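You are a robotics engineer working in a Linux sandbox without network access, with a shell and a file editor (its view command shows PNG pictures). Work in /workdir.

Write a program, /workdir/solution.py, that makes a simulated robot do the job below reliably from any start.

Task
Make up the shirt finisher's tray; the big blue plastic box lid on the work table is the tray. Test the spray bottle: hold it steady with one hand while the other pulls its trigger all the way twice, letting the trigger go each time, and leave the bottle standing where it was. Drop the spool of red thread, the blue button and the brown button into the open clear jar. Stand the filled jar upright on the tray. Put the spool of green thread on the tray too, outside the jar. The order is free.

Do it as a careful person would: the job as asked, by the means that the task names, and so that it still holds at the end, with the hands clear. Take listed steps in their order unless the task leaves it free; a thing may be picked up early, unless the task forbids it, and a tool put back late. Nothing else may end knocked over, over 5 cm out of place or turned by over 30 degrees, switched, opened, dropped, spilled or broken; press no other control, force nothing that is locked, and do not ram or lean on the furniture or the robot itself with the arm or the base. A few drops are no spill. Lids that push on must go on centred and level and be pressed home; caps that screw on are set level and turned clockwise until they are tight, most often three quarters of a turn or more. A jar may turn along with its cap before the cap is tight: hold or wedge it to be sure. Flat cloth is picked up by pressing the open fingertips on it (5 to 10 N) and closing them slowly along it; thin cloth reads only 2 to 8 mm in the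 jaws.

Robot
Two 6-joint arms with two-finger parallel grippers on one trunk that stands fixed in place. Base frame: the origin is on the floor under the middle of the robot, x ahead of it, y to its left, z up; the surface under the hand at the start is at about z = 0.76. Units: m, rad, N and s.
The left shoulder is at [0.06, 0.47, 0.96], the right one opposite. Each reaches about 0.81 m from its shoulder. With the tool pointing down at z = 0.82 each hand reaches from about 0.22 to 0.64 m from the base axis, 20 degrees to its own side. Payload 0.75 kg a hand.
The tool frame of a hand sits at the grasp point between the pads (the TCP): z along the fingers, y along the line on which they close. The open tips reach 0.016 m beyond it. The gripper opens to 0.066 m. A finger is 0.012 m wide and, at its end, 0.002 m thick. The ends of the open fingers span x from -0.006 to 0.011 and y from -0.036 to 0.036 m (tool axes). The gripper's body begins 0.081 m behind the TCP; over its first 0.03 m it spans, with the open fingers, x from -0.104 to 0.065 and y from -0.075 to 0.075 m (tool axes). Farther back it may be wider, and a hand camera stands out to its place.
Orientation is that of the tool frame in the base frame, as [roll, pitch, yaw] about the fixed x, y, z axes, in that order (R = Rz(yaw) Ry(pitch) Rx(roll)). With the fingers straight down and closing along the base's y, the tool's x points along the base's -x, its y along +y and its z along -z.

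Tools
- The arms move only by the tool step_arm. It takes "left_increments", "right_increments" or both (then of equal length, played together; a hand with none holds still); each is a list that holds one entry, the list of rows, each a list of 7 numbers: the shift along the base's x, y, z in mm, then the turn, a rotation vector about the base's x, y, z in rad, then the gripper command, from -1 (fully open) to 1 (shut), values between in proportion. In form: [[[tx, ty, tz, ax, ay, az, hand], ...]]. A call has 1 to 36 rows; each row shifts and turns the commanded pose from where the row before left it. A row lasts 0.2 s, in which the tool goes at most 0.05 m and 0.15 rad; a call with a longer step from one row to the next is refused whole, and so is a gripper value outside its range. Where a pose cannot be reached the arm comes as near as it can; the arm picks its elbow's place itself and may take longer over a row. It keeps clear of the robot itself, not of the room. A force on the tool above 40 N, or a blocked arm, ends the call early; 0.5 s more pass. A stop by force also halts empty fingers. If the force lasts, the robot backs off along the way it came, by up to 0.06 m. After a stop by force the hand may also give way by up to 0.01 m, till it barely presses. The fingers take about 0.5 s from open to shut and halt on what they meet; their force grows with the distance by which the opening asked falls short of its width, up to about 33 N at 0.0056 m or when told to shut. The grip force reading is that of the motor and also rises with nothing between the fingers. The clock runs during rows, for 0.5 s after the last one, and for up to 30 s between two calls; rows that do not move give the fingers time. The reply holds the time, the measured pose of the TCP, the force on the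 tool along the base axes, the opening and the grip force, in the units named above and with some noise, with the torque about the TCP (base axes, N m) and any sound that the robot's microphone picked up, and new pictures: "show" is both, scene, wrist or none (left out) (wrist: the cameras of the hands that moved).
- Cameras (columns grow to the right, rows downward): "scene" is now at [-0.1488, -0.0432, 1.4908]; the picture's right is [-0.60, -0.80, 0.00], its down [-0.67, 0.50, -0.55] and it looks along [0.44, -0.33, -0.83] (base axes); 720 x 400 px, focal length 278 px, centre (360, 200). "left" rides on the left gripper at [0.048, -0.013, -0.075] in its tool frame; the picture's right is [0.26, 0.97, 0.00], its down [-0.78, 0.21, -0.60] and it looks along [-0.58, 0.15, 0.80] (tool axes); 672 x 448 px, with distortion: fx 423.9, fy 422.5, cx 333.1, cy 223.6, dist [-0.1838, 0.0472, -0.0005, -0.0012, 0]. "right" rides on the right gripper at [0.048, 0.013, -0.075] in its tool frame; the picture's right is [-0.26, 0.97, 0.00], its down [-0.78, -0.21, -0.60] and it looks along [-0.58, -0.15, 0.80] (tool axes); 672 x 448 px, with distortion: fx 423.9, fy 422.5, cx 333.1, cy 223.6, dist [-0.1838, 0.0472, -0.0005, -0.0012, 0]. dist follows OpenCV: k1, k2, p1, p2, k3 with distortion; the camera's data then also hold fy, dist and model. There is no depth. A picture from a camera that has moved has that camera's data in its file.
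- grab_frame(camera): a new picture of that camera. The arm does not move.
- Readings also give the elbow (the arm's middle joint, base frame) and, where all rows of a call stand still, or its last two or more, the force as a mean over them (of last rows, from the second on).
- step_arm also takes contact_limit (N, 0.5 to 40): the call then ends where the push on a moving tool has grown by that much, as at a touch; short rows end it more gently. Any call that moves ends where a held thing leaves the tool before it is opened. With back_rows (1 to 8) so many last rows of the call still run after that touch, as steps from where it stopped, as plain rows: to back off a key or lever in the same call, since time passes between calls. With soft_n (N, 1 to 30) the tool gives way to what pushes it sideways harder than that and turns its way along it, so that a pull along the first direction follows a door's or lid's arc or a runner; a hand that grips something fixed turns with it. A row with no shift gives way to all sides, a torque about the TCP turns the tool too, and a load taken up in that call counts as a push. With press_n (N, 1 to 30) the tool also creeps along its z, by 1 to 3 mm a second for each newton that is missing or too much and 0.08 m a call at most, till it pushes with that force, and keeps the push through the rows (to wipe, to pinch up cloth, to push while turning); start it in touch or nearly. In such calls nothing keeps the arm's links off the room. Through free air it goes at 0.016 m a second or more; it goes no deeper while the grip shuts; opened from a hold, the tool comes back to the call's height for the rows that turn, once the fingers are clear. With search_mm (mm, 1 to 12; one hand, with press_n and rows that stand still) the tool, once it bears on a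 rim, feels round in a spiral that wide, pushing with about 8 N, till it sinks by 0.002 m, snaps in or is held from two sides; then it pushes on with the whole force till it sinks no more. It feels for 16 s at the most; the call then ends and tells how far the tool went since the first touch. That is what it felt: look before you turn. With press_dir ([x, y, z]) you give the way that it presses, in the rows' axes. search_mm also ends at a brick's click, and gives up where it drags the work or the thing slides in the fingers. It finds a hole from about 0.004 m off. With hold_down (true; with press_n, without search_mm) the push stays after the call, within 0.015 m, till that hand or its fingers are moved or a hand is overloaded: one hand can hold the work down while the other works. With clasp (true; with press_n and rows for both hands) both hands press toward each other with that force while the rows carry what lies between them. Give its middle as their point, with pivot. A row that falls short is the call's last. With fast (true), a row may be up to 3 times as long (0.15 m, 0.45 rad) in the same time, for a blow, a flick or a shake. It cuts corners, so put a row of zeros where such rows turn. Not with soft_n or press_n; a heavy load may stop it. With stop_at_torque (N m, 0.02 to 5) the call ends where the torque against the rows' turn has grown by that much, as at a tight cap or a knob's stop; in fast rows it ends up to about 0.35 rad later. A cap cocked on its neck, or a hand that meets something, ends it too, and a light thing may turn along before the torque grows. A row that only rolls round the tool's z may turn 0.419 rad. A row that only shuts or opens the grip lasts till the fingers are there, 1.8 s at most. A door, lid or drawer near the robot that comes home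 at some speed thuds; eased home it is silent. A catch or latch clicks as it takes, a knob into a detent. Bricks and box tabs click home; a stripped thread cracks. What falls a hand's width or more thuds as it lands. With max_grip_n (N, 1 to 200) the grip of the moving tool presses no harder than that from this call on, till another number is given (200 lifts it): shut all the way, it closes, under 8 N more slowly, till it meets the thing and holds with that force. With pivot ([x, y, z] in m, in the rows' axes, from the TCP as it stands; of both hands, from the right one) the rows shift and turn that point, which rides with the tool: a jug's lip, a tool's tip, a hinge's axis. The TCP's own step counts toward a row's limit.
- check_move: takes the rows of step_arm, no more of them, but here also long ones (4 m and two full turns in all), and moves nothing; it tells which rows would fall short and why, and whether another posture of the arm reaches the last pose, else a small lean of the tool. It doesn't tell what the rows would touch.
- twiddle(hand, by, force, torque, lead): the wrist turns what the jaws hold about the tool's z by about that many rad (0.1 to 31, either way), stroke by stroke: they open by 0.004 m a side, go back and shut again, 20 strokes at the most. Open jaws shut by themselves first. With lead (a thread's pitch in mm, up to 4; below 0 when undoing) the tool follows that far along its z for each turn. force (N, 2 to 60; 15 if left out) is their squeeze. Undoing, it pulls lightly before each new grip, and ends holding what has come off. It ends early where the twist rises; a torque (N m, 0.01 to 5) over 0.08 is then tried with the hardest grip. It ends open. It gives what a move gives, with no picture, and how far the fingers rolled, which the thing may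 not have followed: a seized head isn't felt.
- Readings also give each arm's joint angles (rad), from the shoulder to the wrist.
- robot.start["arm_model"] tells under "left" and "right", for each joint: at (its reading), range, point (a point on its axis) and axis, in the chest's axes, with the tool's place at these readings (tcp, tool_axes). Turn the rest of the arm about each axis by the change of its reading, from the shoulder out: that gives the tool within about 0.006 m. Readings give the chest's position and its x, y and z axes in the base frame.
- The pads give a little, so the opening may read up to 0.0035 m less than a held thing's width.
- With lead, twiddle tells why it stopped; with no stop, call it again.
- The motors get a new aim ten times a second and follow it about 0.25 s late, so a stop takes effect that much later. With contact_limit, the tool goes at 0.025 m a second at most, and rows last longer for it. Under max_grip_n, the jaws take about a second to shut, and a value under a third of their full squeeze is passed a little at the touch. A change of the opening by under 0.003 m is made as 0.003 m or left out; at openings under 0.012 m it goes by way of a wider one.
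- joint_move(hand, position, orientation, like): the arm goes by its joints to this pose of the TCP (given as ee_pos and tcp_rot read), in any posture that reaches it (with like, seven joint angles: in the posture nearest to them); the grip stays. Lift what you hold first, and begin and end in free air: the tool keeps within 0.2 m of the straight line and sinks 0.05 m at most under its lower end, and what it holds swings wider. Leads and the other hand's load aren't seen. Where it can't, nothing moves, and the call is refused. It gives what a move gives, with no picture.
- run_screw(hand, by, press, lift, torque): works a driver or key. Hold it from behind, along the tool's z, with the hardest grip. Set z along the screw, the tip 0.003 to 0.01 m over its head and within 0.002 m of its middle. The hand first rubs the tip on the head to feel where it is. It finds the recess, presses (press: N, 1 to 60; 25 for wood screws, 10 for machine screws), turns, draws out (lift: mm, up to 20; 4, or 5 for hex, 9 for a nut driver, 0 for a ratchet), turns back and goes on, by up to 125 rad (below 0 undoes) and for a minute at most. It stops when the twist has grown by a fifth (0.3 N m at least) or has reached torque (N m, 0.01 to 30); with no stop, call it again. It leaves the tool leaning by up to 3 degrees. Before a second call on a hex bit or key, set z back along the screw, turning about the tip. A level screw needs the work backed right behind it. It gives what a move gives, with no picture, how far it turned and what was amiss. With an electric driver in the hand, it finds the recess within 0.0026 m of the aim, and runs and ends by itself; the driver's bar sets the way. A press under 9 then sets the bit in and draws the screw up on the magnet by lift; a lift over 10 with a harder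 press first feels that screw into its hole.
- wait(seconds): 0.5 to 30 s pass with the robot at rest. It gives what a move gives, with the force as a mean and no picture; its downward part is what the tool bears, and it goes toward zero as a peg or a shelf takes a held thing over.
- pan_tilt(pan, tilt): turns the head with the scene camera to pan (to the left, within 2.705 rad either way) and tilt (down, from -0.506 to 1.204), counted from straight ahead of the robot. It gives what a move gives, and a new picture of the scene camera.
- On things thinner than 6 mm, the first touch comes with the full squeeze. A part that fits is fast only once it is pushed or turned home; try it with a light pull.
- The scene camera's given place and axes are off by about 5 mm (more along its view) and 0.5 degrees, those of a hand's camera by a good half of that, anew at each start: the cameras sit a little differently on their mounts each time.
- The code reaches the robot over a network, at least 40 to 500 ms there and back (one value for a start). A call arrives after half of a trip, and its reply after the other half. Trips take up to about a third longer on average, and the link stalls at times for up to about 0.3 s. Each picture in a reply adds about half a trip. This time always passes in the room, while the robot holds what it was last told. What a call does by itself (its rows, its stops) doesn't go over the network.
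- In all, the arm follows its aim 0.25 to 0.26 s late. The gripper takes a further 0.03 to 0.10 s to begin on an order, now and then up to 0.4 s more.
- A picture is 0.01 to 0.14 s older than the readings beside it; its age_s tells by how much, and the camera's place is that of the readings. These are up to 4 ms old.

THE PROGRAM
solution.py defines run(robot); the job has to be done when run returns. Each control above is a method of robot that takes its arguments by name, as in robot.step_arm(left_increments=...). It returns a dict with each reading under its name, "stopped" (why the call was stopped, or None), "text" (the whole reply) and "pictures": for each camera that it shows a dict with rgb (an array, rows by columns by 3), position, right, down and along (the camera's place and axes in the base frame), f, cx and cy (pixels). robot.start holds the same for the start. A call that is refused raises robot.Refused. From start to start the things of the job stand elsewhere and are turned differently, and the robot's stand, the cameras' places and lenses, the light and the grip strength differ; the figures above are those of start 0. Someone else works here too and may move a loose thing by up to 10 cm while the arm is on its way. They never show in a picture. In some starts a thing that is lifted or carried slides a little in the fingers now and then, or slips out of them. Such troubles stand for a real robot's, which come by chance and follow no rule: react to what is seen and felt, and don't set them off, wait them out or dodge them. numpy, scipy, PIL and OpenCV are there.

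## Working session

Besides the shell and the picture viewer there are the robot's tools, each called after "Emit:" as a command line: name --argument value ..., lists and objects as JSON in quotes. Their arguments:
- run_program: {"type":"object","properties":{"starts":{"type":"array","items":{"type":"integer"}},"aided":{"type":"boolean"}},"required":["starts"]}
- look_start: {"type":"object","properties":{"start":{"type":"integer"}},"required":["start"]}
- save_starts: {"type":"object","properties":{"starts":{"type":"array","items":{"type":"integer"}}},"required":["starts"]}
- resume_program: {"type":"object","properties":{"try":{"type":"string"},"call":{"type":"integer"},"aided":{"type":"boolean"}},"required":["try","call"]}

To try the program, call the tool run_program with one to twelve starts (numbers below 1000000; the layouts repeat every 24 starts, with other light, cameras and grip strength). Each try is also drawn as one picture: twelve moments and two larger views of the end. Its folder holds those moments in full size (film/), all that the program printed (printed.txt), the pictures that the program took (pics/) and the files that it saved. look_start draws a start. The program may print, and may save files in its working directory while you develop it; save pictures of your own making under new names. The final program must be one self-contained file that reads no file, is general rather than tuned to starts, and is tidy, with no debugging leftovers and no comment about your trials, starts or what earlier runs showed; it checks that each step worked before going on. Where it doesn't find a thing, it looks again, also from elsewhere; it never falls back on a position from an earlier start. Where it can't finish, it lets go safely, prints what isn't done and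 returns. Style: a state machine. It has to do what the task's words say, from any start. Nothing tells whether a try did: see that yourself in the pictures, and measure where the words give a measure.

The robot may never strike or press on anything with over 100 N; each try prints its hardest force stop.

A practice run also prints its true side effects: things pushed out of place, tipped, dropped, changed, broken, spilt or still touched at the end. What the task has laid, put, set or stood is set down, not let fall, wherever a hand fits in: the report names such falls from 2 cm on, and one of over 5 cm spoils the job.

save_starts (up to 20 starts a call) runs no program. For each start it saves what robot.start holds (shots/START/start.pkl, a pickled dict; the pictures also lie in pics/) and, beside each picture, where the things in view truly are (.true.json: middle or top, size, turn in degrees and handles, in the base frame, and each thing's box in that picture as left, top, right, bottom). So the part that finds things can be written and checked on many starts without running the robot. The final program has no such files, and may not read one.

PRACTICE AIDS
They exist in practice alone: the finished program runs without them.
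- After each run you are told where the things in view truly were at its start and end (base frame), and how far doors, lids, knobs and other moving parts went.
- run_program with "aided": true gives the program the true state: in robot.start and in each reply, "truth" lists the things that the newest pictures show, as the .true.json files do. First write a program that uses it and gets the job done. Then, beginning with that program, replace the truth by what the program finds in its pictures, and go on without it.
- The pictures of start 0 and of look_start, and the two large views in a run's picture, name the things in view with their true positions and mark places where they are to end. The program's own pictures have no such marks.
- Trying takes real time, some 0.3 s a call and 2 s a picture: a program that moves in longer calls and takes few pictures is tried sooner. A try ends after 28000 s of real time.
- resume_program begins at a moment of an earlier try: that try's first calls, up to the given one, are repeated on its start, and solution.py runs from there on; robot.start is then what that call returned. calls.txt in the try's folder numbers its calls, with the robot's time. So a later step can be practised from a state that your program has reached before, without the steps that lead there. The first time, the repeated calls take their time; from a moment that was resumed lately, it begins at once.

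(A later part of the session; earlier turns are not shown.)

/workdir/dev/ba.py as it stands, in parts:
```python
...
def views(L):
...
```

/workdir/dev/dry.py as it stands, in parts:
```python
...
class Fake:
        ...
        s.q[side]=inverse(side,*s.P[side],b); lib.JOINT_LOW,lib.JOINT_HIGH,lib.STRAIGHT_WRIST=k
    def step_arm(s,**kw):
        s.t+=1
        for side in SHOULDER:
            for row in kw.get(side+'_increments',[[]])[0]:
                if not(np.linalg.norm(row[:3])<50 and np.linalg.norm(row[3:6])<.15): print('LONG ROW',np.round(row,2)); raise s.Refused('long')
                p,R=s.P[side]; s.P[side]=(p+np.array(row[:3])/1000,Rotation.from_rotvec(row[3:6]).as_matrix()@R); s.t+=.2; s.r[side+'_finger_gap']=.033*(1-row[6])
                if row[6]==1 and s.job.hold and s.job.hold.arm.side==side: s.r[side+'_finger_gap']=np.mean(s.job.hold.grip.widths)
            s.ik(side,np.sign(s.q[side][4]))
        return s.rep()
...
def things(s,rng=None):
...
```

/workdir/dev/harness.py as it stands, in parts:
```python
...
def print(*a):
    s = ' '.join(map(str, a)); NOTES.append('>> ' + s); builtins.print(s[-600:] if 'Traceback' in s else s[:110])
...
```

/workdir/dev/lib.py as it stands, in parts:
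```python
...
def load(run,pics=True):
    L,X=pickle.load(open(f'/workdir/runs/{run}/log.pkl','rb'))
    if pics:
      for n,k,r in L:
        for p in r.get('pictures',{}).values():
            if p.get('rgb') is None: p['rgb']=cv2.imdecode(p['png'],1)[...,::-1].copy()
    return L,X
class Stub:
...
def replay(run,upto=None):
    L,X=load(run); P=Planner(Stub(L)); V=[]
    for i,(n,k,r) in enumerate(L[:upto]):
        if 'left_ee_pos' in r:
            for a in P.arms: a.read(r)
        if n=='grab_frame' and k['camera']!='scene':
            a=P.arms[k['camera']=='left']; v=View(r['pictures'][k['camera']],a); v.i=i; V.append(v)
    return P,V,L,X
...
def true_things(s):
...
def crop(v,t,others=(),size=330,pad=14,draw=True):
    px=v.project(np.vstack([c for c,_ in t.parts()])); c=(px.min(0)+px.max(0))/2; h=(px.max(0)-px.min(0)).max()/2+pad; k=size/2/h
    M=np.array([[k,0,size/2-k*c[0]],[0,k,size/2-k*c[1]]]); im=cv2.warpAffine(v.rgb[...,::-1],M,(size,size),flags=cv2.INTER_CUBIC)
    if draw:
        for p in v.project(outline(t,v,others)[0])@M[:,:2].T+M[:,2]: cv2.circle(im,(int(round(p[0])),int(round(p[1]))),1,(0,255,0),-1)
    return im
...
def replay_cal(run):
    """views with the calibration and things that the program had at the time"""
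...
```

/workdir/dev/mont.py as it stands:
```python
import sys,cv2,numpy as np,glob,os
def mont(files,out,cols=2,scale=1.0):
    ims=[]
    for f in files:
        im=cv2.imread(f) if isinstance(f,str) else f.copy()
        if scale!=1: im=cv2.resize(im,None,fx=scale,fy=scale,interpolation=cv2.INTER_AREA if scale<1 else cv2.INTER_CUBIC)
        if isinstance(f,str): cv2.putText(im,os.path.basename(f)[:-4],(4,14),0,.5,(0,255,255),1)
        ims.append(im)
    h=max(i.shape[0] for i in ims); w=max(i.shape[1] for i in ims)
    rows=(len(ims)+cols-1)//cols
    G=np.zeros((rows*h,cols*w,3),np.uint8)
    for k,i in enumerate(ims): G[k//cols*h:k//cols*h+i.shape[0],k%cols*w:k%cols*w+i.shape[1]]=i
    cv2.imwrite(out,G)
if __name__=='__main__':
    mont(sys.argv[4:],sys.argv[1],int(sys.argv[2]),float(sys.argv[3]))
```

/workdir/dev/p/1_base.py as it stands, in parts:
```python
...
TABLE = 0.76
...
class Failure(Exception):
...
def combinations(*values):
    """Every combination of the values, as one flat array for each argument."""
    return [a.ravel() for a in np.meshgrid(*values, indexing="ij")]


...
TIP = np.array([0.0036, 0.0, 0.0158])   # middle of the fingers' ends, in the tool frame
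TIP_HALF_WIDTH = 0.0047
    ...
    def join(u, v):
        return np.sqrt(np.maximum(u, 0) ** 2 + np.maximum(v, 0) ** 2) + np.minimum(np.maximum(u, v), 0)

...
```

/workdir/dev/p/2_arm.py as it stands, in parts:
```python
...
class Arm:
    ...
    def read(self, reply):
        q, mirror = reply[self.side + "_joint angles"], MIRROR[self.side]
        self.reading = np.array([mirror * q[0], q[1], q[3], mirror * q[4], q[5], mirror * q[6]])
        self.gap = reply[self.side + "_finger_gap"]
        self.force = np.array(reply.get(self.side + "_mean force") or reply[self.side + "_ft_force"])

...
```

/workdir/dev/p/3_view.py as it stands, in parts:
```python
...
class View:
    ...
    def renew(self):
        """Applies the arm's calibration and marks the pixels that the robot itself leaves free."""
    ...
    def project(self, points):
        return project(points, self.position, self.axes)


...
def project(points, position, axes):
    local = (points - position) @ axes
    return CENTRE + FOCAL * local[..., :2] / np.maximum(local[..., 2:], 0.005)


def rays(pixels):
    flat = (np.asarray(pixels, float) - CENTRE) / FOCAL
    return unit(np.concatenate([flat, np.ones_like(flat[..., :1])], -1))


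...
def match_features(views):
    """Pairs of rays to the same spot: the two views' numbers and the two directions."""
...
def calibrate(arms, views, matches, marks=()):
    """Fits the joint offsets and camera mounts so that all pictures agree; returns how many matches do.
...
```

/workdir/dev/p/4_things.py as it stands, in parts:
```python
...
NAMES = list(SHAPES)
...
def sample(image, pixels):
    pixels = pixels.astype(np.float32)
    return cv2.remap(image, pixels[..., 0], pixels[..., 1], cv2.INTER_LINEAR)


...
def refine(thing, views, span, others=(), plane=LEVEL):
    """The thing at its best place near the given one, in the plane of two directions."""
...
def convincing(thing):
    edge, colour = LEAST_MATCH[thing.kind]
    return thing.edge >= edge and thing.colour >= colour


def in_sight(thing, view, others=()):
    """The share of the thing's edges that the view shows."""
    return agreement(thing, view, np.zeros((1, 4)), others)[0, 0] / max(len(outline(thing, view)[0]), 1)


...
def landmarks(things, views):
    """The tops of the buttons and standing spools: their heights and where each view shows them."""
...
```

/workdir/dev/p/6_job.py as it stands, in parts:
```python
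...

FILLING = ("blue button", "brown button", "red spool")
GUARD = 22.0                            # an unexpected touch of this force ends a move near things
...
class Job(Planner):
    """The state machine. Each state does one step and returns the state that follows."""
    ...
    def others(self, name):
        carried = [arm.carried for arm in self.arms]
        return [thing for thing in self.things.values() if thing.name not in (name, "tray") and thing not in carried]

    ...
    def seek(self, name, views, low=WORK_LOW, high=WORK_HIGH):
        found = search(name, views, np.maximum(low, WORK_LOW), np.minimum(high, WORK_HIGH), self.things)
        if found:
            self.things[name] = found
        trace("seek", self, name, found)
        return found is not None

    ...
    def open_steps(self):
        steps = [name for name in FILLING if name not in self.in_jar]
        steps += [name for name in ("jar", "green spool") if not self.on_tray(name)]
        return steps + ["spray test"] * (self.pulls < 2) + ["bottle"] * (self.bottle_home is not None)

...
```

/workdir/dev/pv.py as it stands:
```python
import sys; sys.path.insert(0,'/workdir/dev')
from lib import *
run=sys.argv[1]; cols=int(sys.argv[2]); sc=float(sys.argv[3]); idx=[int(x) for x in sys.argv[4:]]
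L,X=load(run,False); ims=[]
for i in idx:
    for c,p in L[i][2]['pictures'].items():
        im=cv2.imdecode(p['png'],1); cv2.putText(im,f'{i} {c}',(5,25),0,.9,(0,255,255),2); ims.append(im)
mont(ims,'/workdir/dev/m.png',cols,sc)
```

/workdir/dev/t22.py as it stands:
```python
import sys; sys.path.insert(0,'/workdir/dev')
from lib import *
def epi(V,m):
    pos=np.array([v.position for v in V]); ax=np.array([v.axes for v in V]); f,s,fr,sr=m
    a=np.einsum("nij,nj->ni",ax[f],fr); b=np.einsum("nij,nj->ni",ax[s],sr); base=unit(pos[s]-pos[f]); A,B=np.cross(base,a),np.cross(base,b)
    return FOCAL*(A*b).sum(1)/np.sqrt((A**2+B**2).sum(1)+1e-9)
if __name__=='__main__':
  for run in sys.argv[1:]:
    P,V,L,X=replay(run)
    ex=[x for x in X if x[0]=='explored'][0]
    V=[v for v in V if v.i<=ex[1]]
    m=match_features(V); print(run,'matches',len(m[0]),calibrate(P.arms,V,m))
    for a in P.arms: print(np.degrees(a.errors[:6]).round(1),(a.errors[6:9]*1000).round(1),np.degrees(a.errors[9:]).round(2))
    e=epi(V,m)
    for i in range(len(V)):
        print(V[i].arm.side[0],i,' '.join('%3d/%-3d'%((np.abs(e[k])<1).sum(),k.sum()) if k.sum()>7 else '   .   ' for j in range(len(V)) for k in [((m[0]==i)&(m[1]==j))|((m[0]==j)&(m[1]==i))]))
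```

```bash
cd /workdir && ls runs && python3 - <<'E'
import sys; sys.path.insert(0,'/workdir/dev')
from lib import *
L,X=load('011_start3',False)
for i in (158,163,235,290,319,216):
    print(i,[(t['name'],t['centre'],{k:v for k,v in t.items() if k not in('name','centre','box')}) for t in L[i][2]['truth'] if t['name'] in('thread spool','pin jar','button')])
print(L[158][2].keys())
E
```

```text
002_start1
004_start0
005_start0
005_start1
006_start0
007_start0
007_start1
007_start19
007_start7
008_start0
009_start0
010_start0
011_start0
011_start2
011_start3
158 [('thread spool', [0.324, -0.215, 0.829], {'size': [0.028, 0.028, 0.043], 'yaw': -41.0, 'tilt': 0, 'foot_top_z': [0.807, 0.851]}), ('pin jar', [0.399, -0.273, 0.826], {'size': [0.07, 0.07, 0.132], 'yaw': -70.0, 'tilt': 0, 'foot_top_z': [0.76, 0.892]}), ('button', [0.392, -0.269, 0.766], {'size': [0.022, 0.021, 0.004], 'yaw': -62.0, 'tilt': 0, 'foot_top_z': [0.764, 0.768]}), ('button', [0.407, -0.269, 0.768], {'size': [0.022, 0.021, 0.004], 'yaw': 24.0, 'tilt': 14, 'foot_top_z': [0.763, 0.774]}), ('thread spool', [0.297, -0.025, 0.781], {'size': [0.028, 0.028, 0.043], 'yaw': 51.0, 'tilt': 0, 'foot_top_z': [0.76, 0.803]})]
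163 [('thread spool', [0.4, -0.272, 0.95], {'size': [0.028, 0.028, 0.043], 'yaw': -47.0, 'tilt': 4, 'foot_top_z': [0.927, 0.972]}), ('pin jar', [0.399, -0.273, 0.826], {'size': [0.07, 0.07, 0.132], 'yaw': -70.0, 'tilt': 0, 'foot_top_z': [0.76, 0.892]}), ('button', [0.392, -0.269, 0.766], {'size': [0.022, 0.021, 0.004], 'yaw': -62.0, 'tilt': 0, 'foot_top_z': [0.764, 0.768]}), ('button', [0.407, -0.269, 0.768], {'size': [0.022, 0.021, 0.004], 'yaw': 24.0, 'tilt': 14, 'foot_top_z': [0.763, 0.774]}), ('thread spool', [0.297, -0.025, 0.781], {'size': [0.028, 0.028, 0.043], 'yaw': 51.0, 'tilt': 0, 'foot_top_z': [0.76, 0.803]})]
235 [('thread spool', [0.4, -0.264, 0.826], {'size': [0.028, 0.028, 0.043], 'yaw': 41.0, 'tilt': 96, 'foot_top_z': [0.808, 0.844]}), ('pin jar', [0.4, -0.271, 0.872], {'size': [0.07, 0.07, 0.132], 'yaw': -69.0, 'tilt': 1, 'foot_top_z': [0.805, 0.939]}), ('button', [0.391, -0.268, 0.812], {'size': [0.022, 0.021, 0.004], 'yaw': -62.0, 'tilt': 1, 'foot_top_z': [0.81, 0.814]}), ('button', [0.397, -0.252, 0.814], {'size': [0.022, 0.021, 0.004], 'yaw': -12.0, 'tilt': 13, 'foot_top_z': [0.81, 0.818]}), ('thread spool', [0.297, -0.025, 0.781], {'size': [0.028, 0.028, 0.043], 'yaw': 51.0, 'tilt': 0, 'foot_top_z': [0.76, 0.803]})]
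290 [('thread spool', [0.547, -0.109, 0.799], {'size': [0.028, 0.028, 0.043], 'yaw': -15.0, 'tilt': 96, 'foot_top_z': [0.782, 0.817]}), ('pin jar', [0.541, -0.113, 0.845], {'size': [0.07, 0.07, 0.132], 'yaw': -120.0, 'tilt': 0, 'foot_top_z': [0.779, 0.911]}), ('button', [0.538, -0.105, 0.785], {'size': [0.022, 0.021, 0.004], 'yaw': -113.0, 'tilt': 0, 'foot_top_z': [0.783, 0.787]}), ('button', [0.554, -0.1, 0.787], {'size': [0.022, 0.021, 0.004], 'yaw': -63.0, 'tilt': 12, 'foot_top_z': [0.783, 0.791]}), ('thread spool', [0.298, -0.026, 0.827], {'size': [0.028, 0.028, 0.043], 'yaw': 52.0, 'tilt': 0, 'foot_top_z': [0.805, 0.848]})]
319 [('thread spool', [0.547, -0.109, 0.799], {'size': [0.028, 0.028, 0.043], 'yaw': -15.0, 'tilt': 96, 'foot_top_z': [0.782, 0.817]}), ('pin jar', [0.541, -0.113, 0.845], {'size': [0.07, 0.07, 0.132], 'yaw': -120.0, 'tilt': 0, 'foot_top_z': [0.779, 0.911]}), ('button', [0.538, -0.105, 0.785], {'size': [0.022, 0.021, 0.004], 'yaw': -113.0, 'tilt': 0, 'foot_top_z': [0.783, 0.787]}), ('button', [0.554, -0.1, 0.787], {'size': [0.022, 0.021, 0.004], 'yaw': -63.0, 'tilt': 12, 'foot_top_z': [0.783, 0.791]}), ('thread spool', [0.299, -0.016, 0.826], {'size': [0.028, 0.028, 0.043], 'yaw': 51.0, 'tilt': 1, 'foot_top_z': [0.805, 0.848]})]
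216 [('thread spool', [0.4, -0.265, 0.78], {'size': [0.028, 0.028, 0.043], 'yaw': 39.0, 'tilt': 96, 'foot_top_z': [0.762, 0.798]}), ('pin jar', [0.399, -0.272, 0.826], {'size': [0.07, 0.07, 0.132], 'yaw': -70.0, 'tilt': 0, 'foot_top_z': [0.76, 0.892]}), ('button', [0.392, -0.268, 0.766], {'size': [0.022, 0.021, 0.004], 'yaw': -62.0, 'tilt': 0, 'foot_top_z': [0.764, 0.767]}), ('button', [0.398, -0.252, 0.768], {'size': [0.022, 0.021, 0.004], 'yaw': -12.0, 'tilt': 12, 'foot_top_z': [0.764, 0.772]}), ('thread spool', [0.297, -0.025, 0.781], {'size': [0.028, 0.028, 0.043], 'yaw': 51.0, 'tilt': 0, 'foot_top_z': [0.76, 0.803]})]
dict_keys(['stopped', 'text', 'taken', 'truth', 'pictures'])
```

```bash
cd /workdir && python3 dev/pv.py 011_start3 3 0.9 158 163 235 290 319 348 && python3 dev/rl.py 011_start3 156 173 right "thread spool" | cut -c1-220 | grep -v "0.297"
```

```text
156 step {'max_grip_n': 15} ['r'] n=8 d=[0. 0. 0.] g=1.00 t=383.6 p=[ 322.7 -207.5  790. ] F=[2.9, 6.3, 5.2] gap=0.0224 gf=12.5
      thread spool [0.324, -0.216, 0.782] {'yaw': -41.0, 'tilt': 0, 'foot_top_z': [0.76, 0.803]}
157 step {} ['r'] n=9 d=[ 4.5  5.6 62.4] g=1.00 t=385.9 p=[ 323.4 -206.6  837.3] F=[0.4, 0.6, -9.7] gap=0.0224 gf=12.3
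      thread spool [0.324, -0.215, 0.829] {'yaw': -41.0, 'tilt': 0, 'foot_top_z': [0.807, 0.85]}
158 grab {'camera': 'right'} 
      thread spool [0.324, -0.215, 0.829] {'yaw': -41.0, 'tilt': 0, 'foot_top_z': [0.807, 0.851]}
159 step {} ['r'] n=4 d=[ 7.7 11.8 46.2] g=1.00 t=388.0 p=[ 332.9 -194.   883.1] F=[0.9, -0.5, -9.5] gap=0.0218 gf=14.8
      thread spool [0.334, -0.202, 0.877] {'yaw': -41.0, 'tilt': 3, 'foot_top_z': [0.854, 0.899]}
160 step {} ['r'] n=6 d=[-6.7 14.5 75.5] g=1.00 t=389.8 p=[ 329.4 -178.3  956.9] F=[0.4, 0.0, -8.3] gap=0.0214 gf=13.5
      thread spool [0.331, -0.185, 0.952] {'yaw': -48.0, 'tilt': 9, 'foot_top_z': [0.928, 0.976]}
161 step {} ['r'] n=6 d=[ 56.2 -60.2  -1.1] g=1.00 t=391.6 p=[ 382.5 -235.6  970. ] F=[-8.7, -9.3, -3.6] gap=0.0214 gf=13.7
      thread spool [0.383, -0.243, 0.965] {'yaw': -50.0, 'tilt': 9, 'foot_top_z': [0.94, 0.989]}
162 step {} ['r'] n=4 d=[ 17.7 -29.4 -16.2] g=1.00 t=392.9 p=[ 400.1 -265.5  955. ] F=[-11.5, -9.2, -3.5] gap=0.0214 gf=13.7
      thread spool [0.4, -0.272, 0.95] {'yaw': -47.0, 'tilt': 4, 'foot_top_z': [0.927, 0.972]}
163 grab {'camera': 'right'} 
      thread spool [0.4, -0.272, 0.95] {'yaw': -47.0, 'tilt': 4, 'foot_top_z': [0.927, 0.972]}
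164 step {} ['r'] n=5 d=[-60.9  23.7  12.8] g=1.00 t=394.7 p=[ 342.9 -240.4  958.2] F=[11.7, 10.8, -2.0] gap=0.0214 gf=13.4
      thread spool [0.343, -0.247, 0.954] {'yaw': -45.0, 'tilt': 5, 'foot_top_z': [0.931, 0.977]}
165 step {} ['r'] n=9 d=[-94.6  -7.2 -74.7] g=1.00 t=397.1 p=[ 250.4 -247.2  896.2] F=[1.2, 0.5, 3.7] gap=0.0214 gf=13.5
      thread spool [0.248, -0.252, 0.895] {'yaw': -45.0, 'tilt': 28, 'foot_top_z': [0.867, 0.923]}
166 step {} ['r'] n=11 d=[ 77.1  42.4 -55.4] g=1.00 t=399.8 p=[ 324.2 -206.6  840.8] F=[3.1, 2.3, 4.4] gap=0.0214 gf=12.6
      thread spool [0.325, -0.214, 0.837] {'yaw': -47.0, 'tilt': 4, 'foot_top_z': [0.814, 0.859]}
167 step {} ['r'] n=2 d=[-0.7  0.2  1.5] g=1.00 t=400.8 p=[ 323.5 -206.8  840.1] F=[2.8, 4.4, 3.9] gap=0.0214 gf=12.8
      thread spool [0.324, -0.214, 0.836] {'yaw': -47.0, 'tilt': 4, 'foot_top_z': [0.813, 0.858]}
168 step {'press_n': 4, 'press_dir': [0, 0, -1]} ['r'] n=8 d=[0. 0. 0.] g=1.00 t=403.0 p=[ 324.3 -205.5  828.5] F=[2.9, 2.4, 6.1] gap=0.0214 gf=13.2
      thread spool [0.325, -0.213, 0.824] {'yaw': -47.0, 'tilt': 4, 'foot_top_z': [0.802, 0.847]}
169 step {'press_n': 4, 'press_dir': [0, 0, -1]} ['r'] n=8 d=[0. 0. 0.] g=1.00 t=405.1 p=[ 324.  -206.1  813.4] F=[1.3, 1.4, 5.5] gap=0.0214 gf=12.9
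      thread spool [0.325, -0.213, 0.809] {'yaw': -47.0, 'tilt': 4, 'foot_top_z': [0.787, 0.832]}
170 step {'press_n': 4, 'press_dir': [0, 0, -1]} ['r'] n=8 d=[0. 0. 0.] g=1.00 t=407.3 p=[ 324.4 -205.9  799.3] F=[2.0, 0.8, 5.7] gap=0.0214 gf=12.9
      thread spool [0.325, -0.213, 0.795] {'yaw': -47.0, 'tilt': 4, 'foot_top_z': [0.773, 0.818]}
171 step {'press_n': 4, 'press_dir': [0, 0, -1]} ['r'] n=8 d=[0. 0. 0.] g=1.00 t=409.5 p=[ 324.3 -205.9  786.3] F=[0.5, 1.0, 6.8] gap=0.0214 gf=13.6
      thread spool [0.325, -0.213, 0.782] {'yaw': -47.0, 'tilt': 4, 'foot_top_z': [0.76, 0.805]}
172 step {'press_n': 4, 'press_dir': [0, 0, -1]} ['r'] n=8 d=[0. 0. 0.] g=1.00 t=411.6 p=[ 324.5 -205.7  786.2] F=[0.2, 0.4, 9.5] gap=0.0214 gf=13.1
      thread spool [0.325, -0.213, 0.782] {'yaw': -47.0, 'tilt': 4, 'foot_top_z': [0.76, 0.805]}
173 step {} ['r'] n=1 d=[0. 0. 0.] g=0.13 t=413.5 p=[ 324.5 -205.7  786.2] F=[0.4, 0.2, 0.1] gap=0.0286 gf=0.1
      thread spool [0.327, -0.214, 0.781] {'yaw': -47.0, 'tilt': 0, 'foot_top_z': [0.76, 0.803]}
```

View /workdir/dev/m.png

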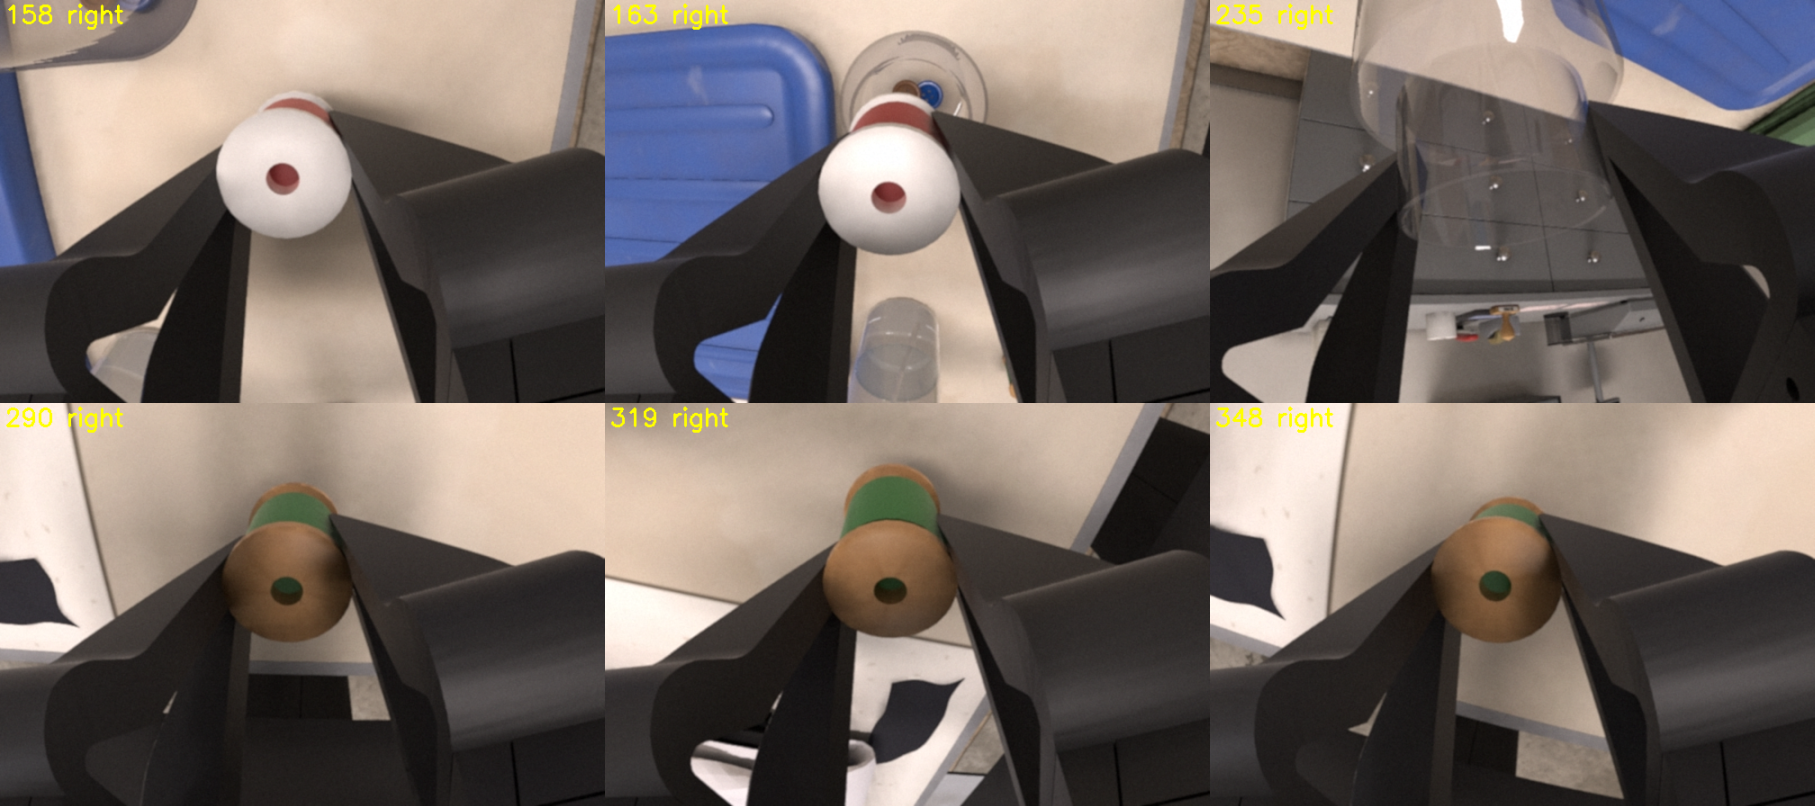

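```bash
cd /workdir && cat > dev/t23.py <<'E'
import sys; sys.path.insert(0,'/workdir/dev')
from lib import *
ims=[]
for run,idx in (('011_start0',[75,120,229,126,235]),('011_start2',[121,156,223,127,123]),('011_start3',[82,138,216,88,84])):
    P,V,L,X,at=replay_cal(run)
    for i in idx:
        if i not in V: continue
        v=V[i]; T=at(i); im=crop(v,T['jar'],draw=False,size=360)
        cv2.putText(im,f'{run[-1]} {i}',(5,25),0,.7,(0,255,255),2); ims.append(im)
mont(ims,'/workdir/dev/m.png',5,1)
E
python3 dev/t23.py
```

```text
(no output)
```

View /workdir/dev/m.png

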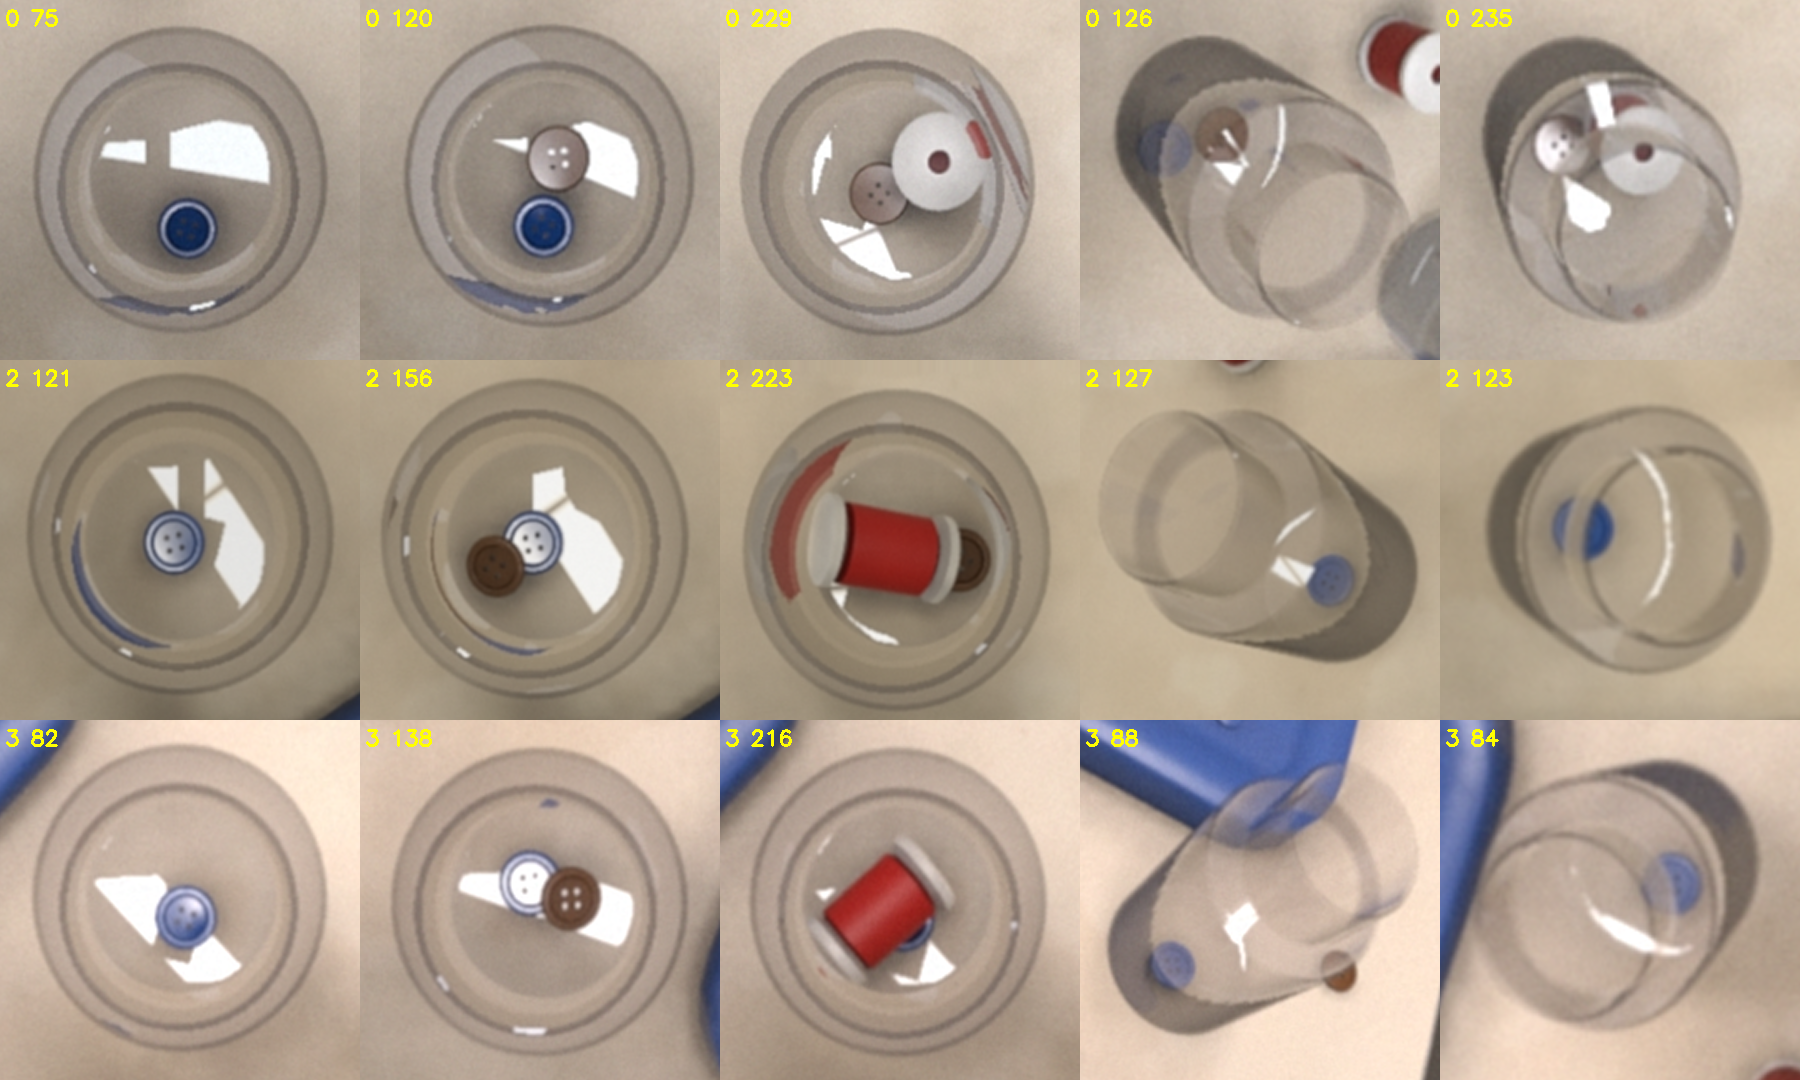

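```bash
cd /workdir && cat > dev/cal_eval.py <<'E'
import sys; sys.path.insert(0,'/workdir/dev')
from lib import *
from t22 import epi
def named_truth(run,L):
    s=int(run.split('start')[1]); T=true_things(s); out={k:T[k] for k in('bottle','jar','tray') if k in T}
    return out,T
def evaluate(run,fit):
    P,V,L,X=replay(run)
    ex=[x for x in X if x[0]=='explored']; last=ex[0][1] if ex else 10**9
    W=[v for v in V if v.i<=last][:17]
    J=Job(Stub(L)); J.arms=P.arms
    t=time.process_time(); fit(J,W); t=time.process_time()-t
    for v in V: v.renew()
    known,T=named_truth(run,L); d=[]; dev={'r':[],'l':[]}
    for n,th in J.things.items():
        c=[known[n].place] if n in known else T.get('button' if th.kind=='button' else 'thread spool',[])
        if not len(c): continue
        c=min(c,key=lambda p:np.linalg.norm(p-th.place)); d.append((n,(th.place-c)[:2]*1000))
        if th.kind in('button','spool'):
            for v in V:
                if in_sight(th,v,J.others(n))>.9 and np.linalg.norm(v.position-th.place)>.2:
                    f=refine(th,[v],0.015,J.others(n))
                    if convincing(f) and f.edge>1.1: dev[v.arm.side[0]+''].append((v in W,np.linalg.norm(f.place-th.place)*1000))
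    m=np.mean([x for n,x in d if n not in('tray',)],0)
    z=[]
    for i,(n,k,r) in enumerate(L):
        if n=='step_arm' and k.get('max_grip_n')==12 and 'press_n' in L[i-1][1]:
            a=J.arms['left_increments' in k]; a.read(L[i-1][2]); p,ax=a.pose; z.append(round(1000*(min((p+ax@(TIP+[s*TIP_HALF_WIDTH,0,0]))[2] for s in(-1,1))-TABLE),1))
    f=lambda a:'%.1f/%.1f'%(np.median(a),np.percentile(a,90)) if len(a) else '-'
    print(run,'n',len(J.things),'off',m.round(1),'rel',' '.join('%.1f'%np.linalg.norm(x-m) for n,x in d),'| in',*[f([e for w,e in dev[s] if w]) for s in 'rl'],'out',*[f([e for w,e in dev[s] if not w]) for s in 'rl'],'z',z,'t%.0f'%t,flush=True)
    return J
def old(J,views):
    matches=match_features(views); calibrate(J.arms,views,matches)
    for name in NAMES: J.seek(name,views)
    calibrate(J.arms,views,matches,landmarks(list(J.things.values()),views))
    J.things={name:refine(thing,views,0.008,J.others(name)) for name,thing in J.things.items()}
import lib; lib.note=lambda *a:None
RUNS=['007_start0','007_start1','007_start19','007_start7','008_start0','011_start0','011_start2','011_start3']
if __name__=='__main__':
    for run in sys.argv[1:] or RUNS: evaluate(run,old)
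E
export OMP_NUM_THREADS=1 OPENBLAS_NUM_THREADS=1; (python3 dev/cal_eval.py 007_start0 007_start1 007_start19 007_start7 > /tmp/a.txt 2>&1 &  python3 dev/cal_eval.py 008_start0 011_start0 011_start2 011_start3 > /tmp/b.txt 2>&1; wait); cat /tmp/a.txt /tmp/b.txt
```

```text
007_start0 n 7 off [-1.1 -3. ] rel 2.7 1.4 0.9 0.8 2.1 1.4 2.1 | in 0.8/2.3 0.5/0.9 out - - z [] t23
007_start1 n 7 off [0.3 0.1] rel 1.6 1.4 0.4 0.5 0.8 0.6 1.4 | in 0.8/2.5 0.9/1.8 out - - z [] t21
007_start19 n 7 off [8.8 2. ] rel 0.5 1.8 0.1 0.3 0.5 0.8 0.8 | in 0.9/2.2 0.9/2.4 out - - z [] t21
007_start7 n 7 off [ 0.2 -0.9] rel 0.5 0.3 0.4 0.4 0.4 0.3 0.1 | in 0.5/2.1 1.4/3.1 out - - z [] t17
008_start0 n 7 off [-1.3 -3.8] rel 3.7 1.6 0.9 0.4 2.2 1.3 2.5 | in 0.7/1.3 0.6/1.6 out 0.9/3.0 - z [np.float64(0.2), np.float64(2.3), np.float64(1.0)] t24
011_start0 n 7 off [-1.1 -4.4] rel 4.1 1.6 0.8 0.4 2.3 1.3 2.4 | in 0.9/1.7 0.9/1.9 out 0.9/1.9 0.8/2.7 z [np.float64(-0.0), np.float64(0.6)] t24
011_start2 n 6 off [2.  2.7] rel 8.4 1.7 2.3 3.1 3.7 3.3 | in 2.9/6.9 2.1/3.7 out 4.3/10.6 - z [np.float64(6.1), np.float64(5.1)] t24
011_start3 n 7 off [ 1.3 -1.1] rel 2.2 0.5 0.9 0.2 0.9 0.6 0.8 | in 1.0/2.3 0.7/1.8 out 1.3/3.4 - z [np.float64(1.8), np.float64(3.4), np.float64(3.7)] t27
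```

```bash
cd /workdir && cat > dev/t24.py <<'E'
import sys; sys.path.insert(0,'/workdir/dev')
from cal_eval import *
def match_flat(views,radius=0.07,ratio=0.8,cap=40,cell=0.001,ct=0.008):
    sift=cv2.SIFT_create(1500,contrastThreshold=ct,enable_precise_upscale=True)
    x,y=np.arange(0.1,0.95,cell),np.arange(-0.7,0.6,cell)
    grid=np.column_stack(combinations(x,y,TABLE+0.02)).reshape(len(x),len(y),3).astype(np.float32)
    features=[]
    for view in views:
        pixels=view.project(grid)
        mask=sample(view.free,pixels)*(np.linalg.norm(grid-view.position,axis=2)<0.75)
        flat=sample(cv2.cvtColor(view.rgb,cv2.COLOR_RGB2GRAY),pixels)
        points=sift.detect(flat,cv2.erode(mask.astype(np.uint8),np.ones((9,9))))
        points=list({p.pt:p for p in points}.values())
        for p in points: p.angle=0
        points,words=sift.compute(flat,points)
        if len(points)<10: features.append(None); continue
        spots=grid[0,0]+cell*np.array([[p.pt[1],p.pt[0],0] for p in points])
        features.append((rays(view.project(spots)),np.sqrt(words/words.sum(1,keepdims=True)),spots))
    pairs=[]
    for i,j in itertools.combinations(range(len(views)),2):
        if features[i] is None or features[j] is None or np.linalg.norm(views[i].position-views[j].position)<0.03: continue
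        likeness=features[i][1]@features[j][1].T*(cdist(features[i][2],features[j][2])<radius)
        best=likeness.argmax(1)
        second,first=np.sqrt(np.maximum(2-2*np.partition(likeness,-2,axis=1)[:,-2:],0)).T
        good=np.flatnonzero((first<ratio*second)&(first<0.45)&(likeness.argmax(0)[best]==np.arange(len(best))))
        good=good[np.argsort(first[good]/second[good])[:cap]]
        pairs+=[(i,j,*a,*b) for a,b in zip(features[i][0][good],features[j][0][best[good]])]
    pairs=np.reshape(pairs,(-1,8))
    return pairs[:,0].astype(int),pairs[:,1].astype(int),pairs[:,2:5],pairs[:,5:]
if __name__=='__main__':
  for run in sys.argv[1:]:
    P,V,L,X=replay(run)
    ex=[x for x in X if x[0]=='explored'][0]
    V=[v for v in V if v.i<=ex[1]]
    t=time.process_time(); m=match_flat(V); print(time.process_time()-t)
    print(run,'matches',len(m[0]),calibrate(P.arms,V,m))
    for a in P.arms: print(np.degrees(a.errors[:6]).round(1),(a.errors[6:9]*1000).round(1),np.degrees(a.errors[9:]).round(2))
    e=epi(V,m)
    for i in range(len(V)):
        print(V[i].arm.side[0],i,' '.join('%3d/%-3d'%((np.abs(e[k])<1).sum(),k.sum()) if k.sum()>7 else '   .   ' for j in range(len(V)) for k in [((m[0]==i)&(m[1]==j))|((m[0]==j)&(m[1]==i))]))
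E
export OMP_NUM_THREADS=1 OPENBLAS_NUM_THREADS=1; python3 dev/t24.py 011_start2
```

```text
8.709439919
011_start2 matches 1092 474
[-0.6 -0.1 -0.8  2.9  1.6 -2.4] [-2.6  2.7  0.1] [0.18 0.07 0.12]
[-1.1  0.1 -0.2  4.7  1.4  3.9] [-2.2  0.6  6.1] [-0.2   0.08 -0.19]
r 0    .       .       .      1/8     7/13     .      5/10    6/12     .       .       .       .       .      2/9      .      4/9     6/15 
r 1    .       .       .       .       .       .       .      3/9     0/8      .       .       .       .       .       .       .      4/8  
r 2    .       .       .      2/10     .     11/18     .       .      6/35     .       .       .       .       .       .       .       .   
r 3   1/8      .      2/10     .     11/15     .      3/11   11/18     .       .       .       .       .       .      4/8      .       .   
r 4   7/13     .       .     11/15     .       .     21/34     .       .       .      0/8      .       .       .       .       .       .   
r 5    .       .     11/18     .       .       .      3/10     .      0/13     .       .      3/9      .       .       .      3/8      .   
r 6   5/10     .       .      3/11   21/34    3/10     .      6/12     .       .       .       .       .       .       .       .      4/8  
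r 7   6/12    3/9      .     11/18     .       .      6/12     .       .       .       .       .      4/12     .       .      2/8      .   
r 8    .      0/8     6/35     .       .      0/13     .       .       .      5/18     .      0/9      .       .       .       .       .   
r 9    .       .       .       .       .       .       .       .      5/18     .       .       .       .       .       .       .       .   
l 10    .       .       .       .      0/8      .       .       .       .       .       .      6/15    7/11   10/13   19/32   29/40    2/10 
l 11    .       .       .       .       .      3/9      .       .      0/9      .      6/15     .      3/9     8/16   16/32    7/15   13/35 
l 12    .       .       .       .       .       .       .      4/12     .       .      7/11    3/9      .     36/40    4/9    12/20   17/29 
l 13   2/9      .       .       .       .       .       .       .       .       .     10/13    8/16   36/40     .     10/20   25/34   14/24 
l 14    .       .       .      4/8      .       .       .       .       .       .     19/32   16/32    4/9    10/20     .     18/36    3/14 
l 15   4/9      .       .       .       .      3/8      .      2/8      .       .     29/40    7/15   12/20   25/34   18/36     .      7/10 
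l 16   6/15    4/8      .       .       .       .      4/8      .       .       .      2/10   13/35   17/29   14/24    3/14    7/10     .   
```

```bash
cd /workdir && cat > dev/t25.py <<'E'
import sys; sys.path.insert(0,'/workdir/dev')
from t24 import *
run=sys.argv[1]
P,V,L,X=replay(run)
ex=[x for x in X if x[0]=='explored'][0]
W=[v for v in V if v.i<=ex[1]]
m=match_flat(W); calibrate(P.arms,W,m)
J=Job(Stub(L)); J.arms=P.arms
for n in NAMES: J.seek(n,W)
for v in V: v.renew()
dr={x[1]:x for x in X if x[0]=='follow'}
for v in V:
    if v.i>int(sys.argv[2]): break
    s=''
    for n in ('red spool','green spool','blue button','brown button'):
        t=J.things[n]
        f=refine(t,[v],0.02,J.others(n)) if in_sight(t,v,J.others(n))>.8 else None
        s+=' %+3.0f%+3.0f '%tuple(1000*(f.place-t.place)[:2]) if f and convincing(f) else '    .   '
    prev=max(k for k in dr if k<v.i and dr[k][2]==v.arm.side) if any(k<v.i and dr[k][2]==v.arm.side for k in dr) else None
    print(v.i,v.arm.side[0],v.reading.round(2),dr[prev][5].round(0) if prev else '',s,'age',L[v.i][2]['pictures'][v.arm.side].get('age_s'))
E
export OMP_NUM_THREADS=1 OPENBLAS_NUM_THREADS=1; python3 dev/t25.py 011_start2 100
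```

```text
6 r [ 1.21  0.64  0.61 -0.8   1.71 -2.21] [ 1.  1. -1. -1. -1. -1.]     .     -0 +1     .       .    age 0.052
8 r [-0.26  0.58  0.72  0.33  1.93 -1.88] [-1. -1.  1.  1.  1.  1.]     .       .     -0 +2   -0 +1  age 0.027
11 r [ 1.3  -0.88  2.43 -0.66  0.96 -2.88] [ 1. -1.  1. -1. -1. -1.]   +1 +4   +0 +2     .       .    age 0.055
13 r [ 0.11 -0.55  1.98  0.3   1.4  -2.37] [-1.  1. -1.  1.  1.  1.]   +1 +3   +0 -0     .       .    age 0.034
15 r [ 0.8   0.12  1.35  0.1   1.32 -2.46] [ 1.  1. -1. -1. -1. -1.]   -1 +1   -0 +0     .       .    age 0.047
18 r [ 1.31 -0.    1.41 -0.14  1.66  1.25] [ 1. -1.  1. -1.  1.  1.]   +2 +2   +1 +2   +1 +2   +0 +3  age 0.035
20 r [0.4  0.41 0.91 0.7  1.83 1.72] [-1.  1. -1.  1.  1.  1.]   -1 +2   -0 +1   -1 +2   -1 +2  age 0.049
22 r [0.31 0.03 1.68 0.34 0.7  2.85] [-1. -1.  1. -1. -1.  1.]   -2 +2     .       .       .    age 0.051
24 r [ 0.52 -1.27  2.52  0.2   1.06  2.39] [ 1. -1.  1. -1.  1. -1.]     .       .     -5 -6   -4 -7  age 0.045
27 r [-1.23 -0.66  2.38  0.73  2.01  0.3 ] [-1.  1.  0. -1.  1. -1.]     .       .     -2 +1   -3 -0  age 0.053
31 l [-0.66  0.19  1.31 -0.32  1.26  2.37] [-1.  1. -1. -1. -1.  1.]   -1 -4   -1 -2     .       .    age 0.052
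33 l [-1.3  -0.02  1.83  0.61  0.51  2.31] [-1. -1.  1.  1. -1. -1.]   +2 -1   +1 -0   +2 -2   +1 -3  age 0.033
36 l [-1.28 -0.1   1.63  0.23  1.48 -0.19] [-1. -1. -1.  1.  1. -1.]   +3 -4     .       .       .    age 0.027
38 l [-1.03 -0.45  2.14 -0.27  0.64 -1.86] [ 1. -1.  1. -1. -1. -1.]   +4 -5   +2 -2     .       .    age 0.05
40 l [-0.74  0.32  1.2  -0.51  1.13 -2.79] [ 1.  1. -1. -1.  1. -1.]   -1 -2   -1 -1     .       .    age 0.033
42 l [-0.36  0.69  0.75 -0.9   1.9  -1.15] [ 1.  1. -1. -1.  1.  1.]     .       .       .       .    age 0.041
46 l [-1.27  0.65  0.67  0.66  1.7   1.06] [-1.  1. -1.  1.  1.  1.]   +1 -1     .     +1 -2   -0 -3  age 0.034
49 r [ 0.05 -0.04  1.69  0.54  1.71  0.13] [ 1.  1. -1.  1.  1.  1.]   -0 +2     .     -1 +1   -1 +1  age 0.048
51 r [0.44 0.05 1.68 0.71 1.47 0.89] [ 1.  1. -1.  1. -1.  1.]   -0 +1   -0 -0     .       .    age 0.054
54 r [ 1.08 -0.31  2.05 -0.79  0.97 -2.8 ] [ 1. -1.  1. -1. -1. -1.]   -0 +3     .     +0 +3   -0 +3  age 0.056
56 r [ 0.94  0.64  0.65 -0.04  1.85 -1.84] [-1.  1. -1.  1.  1.  1.]   -1 +0     .       .       .    age 0.041
59 r [ 1.31  0.62  0.73 -0.64  1.48  2.76] [ 1.  1.  1. -1. -1.  1.]     .       .     -0 +2   -0 +3  age 0.048
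62 r [-0.7   0.64  0.7   0.79  2.    1.62] [-1.  1. -1.  1.  1. -1.]     .       .     -0 +2   -0 +2  age 0.036
64 r [-1.93 -0.63  2.14  0.6   1.96  1.98] [-1. -1.  1. -1. -1.  1.]     .       .     -3 +1   -4 -0  age 0.025
69 r [ 2.57 -1.21  2.44 -0.94  1.92 -2.35] [ 1. -1.  1. -1.  1. -1.]     .       .     +2 +5   -0 +5  age 0.034
74 r [ 1.21  0.43  1.11 -0.6   1.85 -1.38] [-1.  1. -1.  1. -1.  1.]     .     -0 +1   +0 +2   -0 +3  age 0.027
76 r [ 0.89  0.37  1.1  -0.63  1.33 -2.08] [-1. -1. -1. -1. -1. -1.]   -2 +1     .       .       .    age 0.033
79 r [0.53 0.6  0.76 0.31 1.37 2.72] [-1.  1. -1.  1.  1.  1.]   -2 +1     .     -2 +2     .    age 0.045
81 r [-0.74  0.59  0.78  0.81  2.    1.57] [-1. -1.  1.  1.  1. -1.]     .       .     +0 +2   +0 +1  age 0.037
83 r [-0.18 -0.23  1.87  0.56  1.47 -0.06] [ 1. -1.  1. -1. -1. -1.]     .       .       .       .    age 0.029
86 r [ 0.91 -0.84  2.52  0.21  0.5   2.89] [ 1. -1.  1. -1. -1.  1.]   +2 -0   +1 -2     .       .    age 0.035
91 r [ 2.83 -0.9   2.42 -0.88  2.02 -2.13] [ 1.  1.  1. -1.  1. -1.]     .       .     -0 +6   -2 +5  age 0.046
96 r [-2.06 -0.84  2.26  0.59  1.98  2.15] [-1. -1. -1.  1. -1.  1.]   -1 +2   -2 +1   -3 +1   -4 +0  age 0.026
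100 r [ 0.53  0.15  2.18 -0.05  0.8   0.3 ] [ 1.  1. -1. -1. -1. -1.]     .       .     -1 +3     .    age 0.024
```

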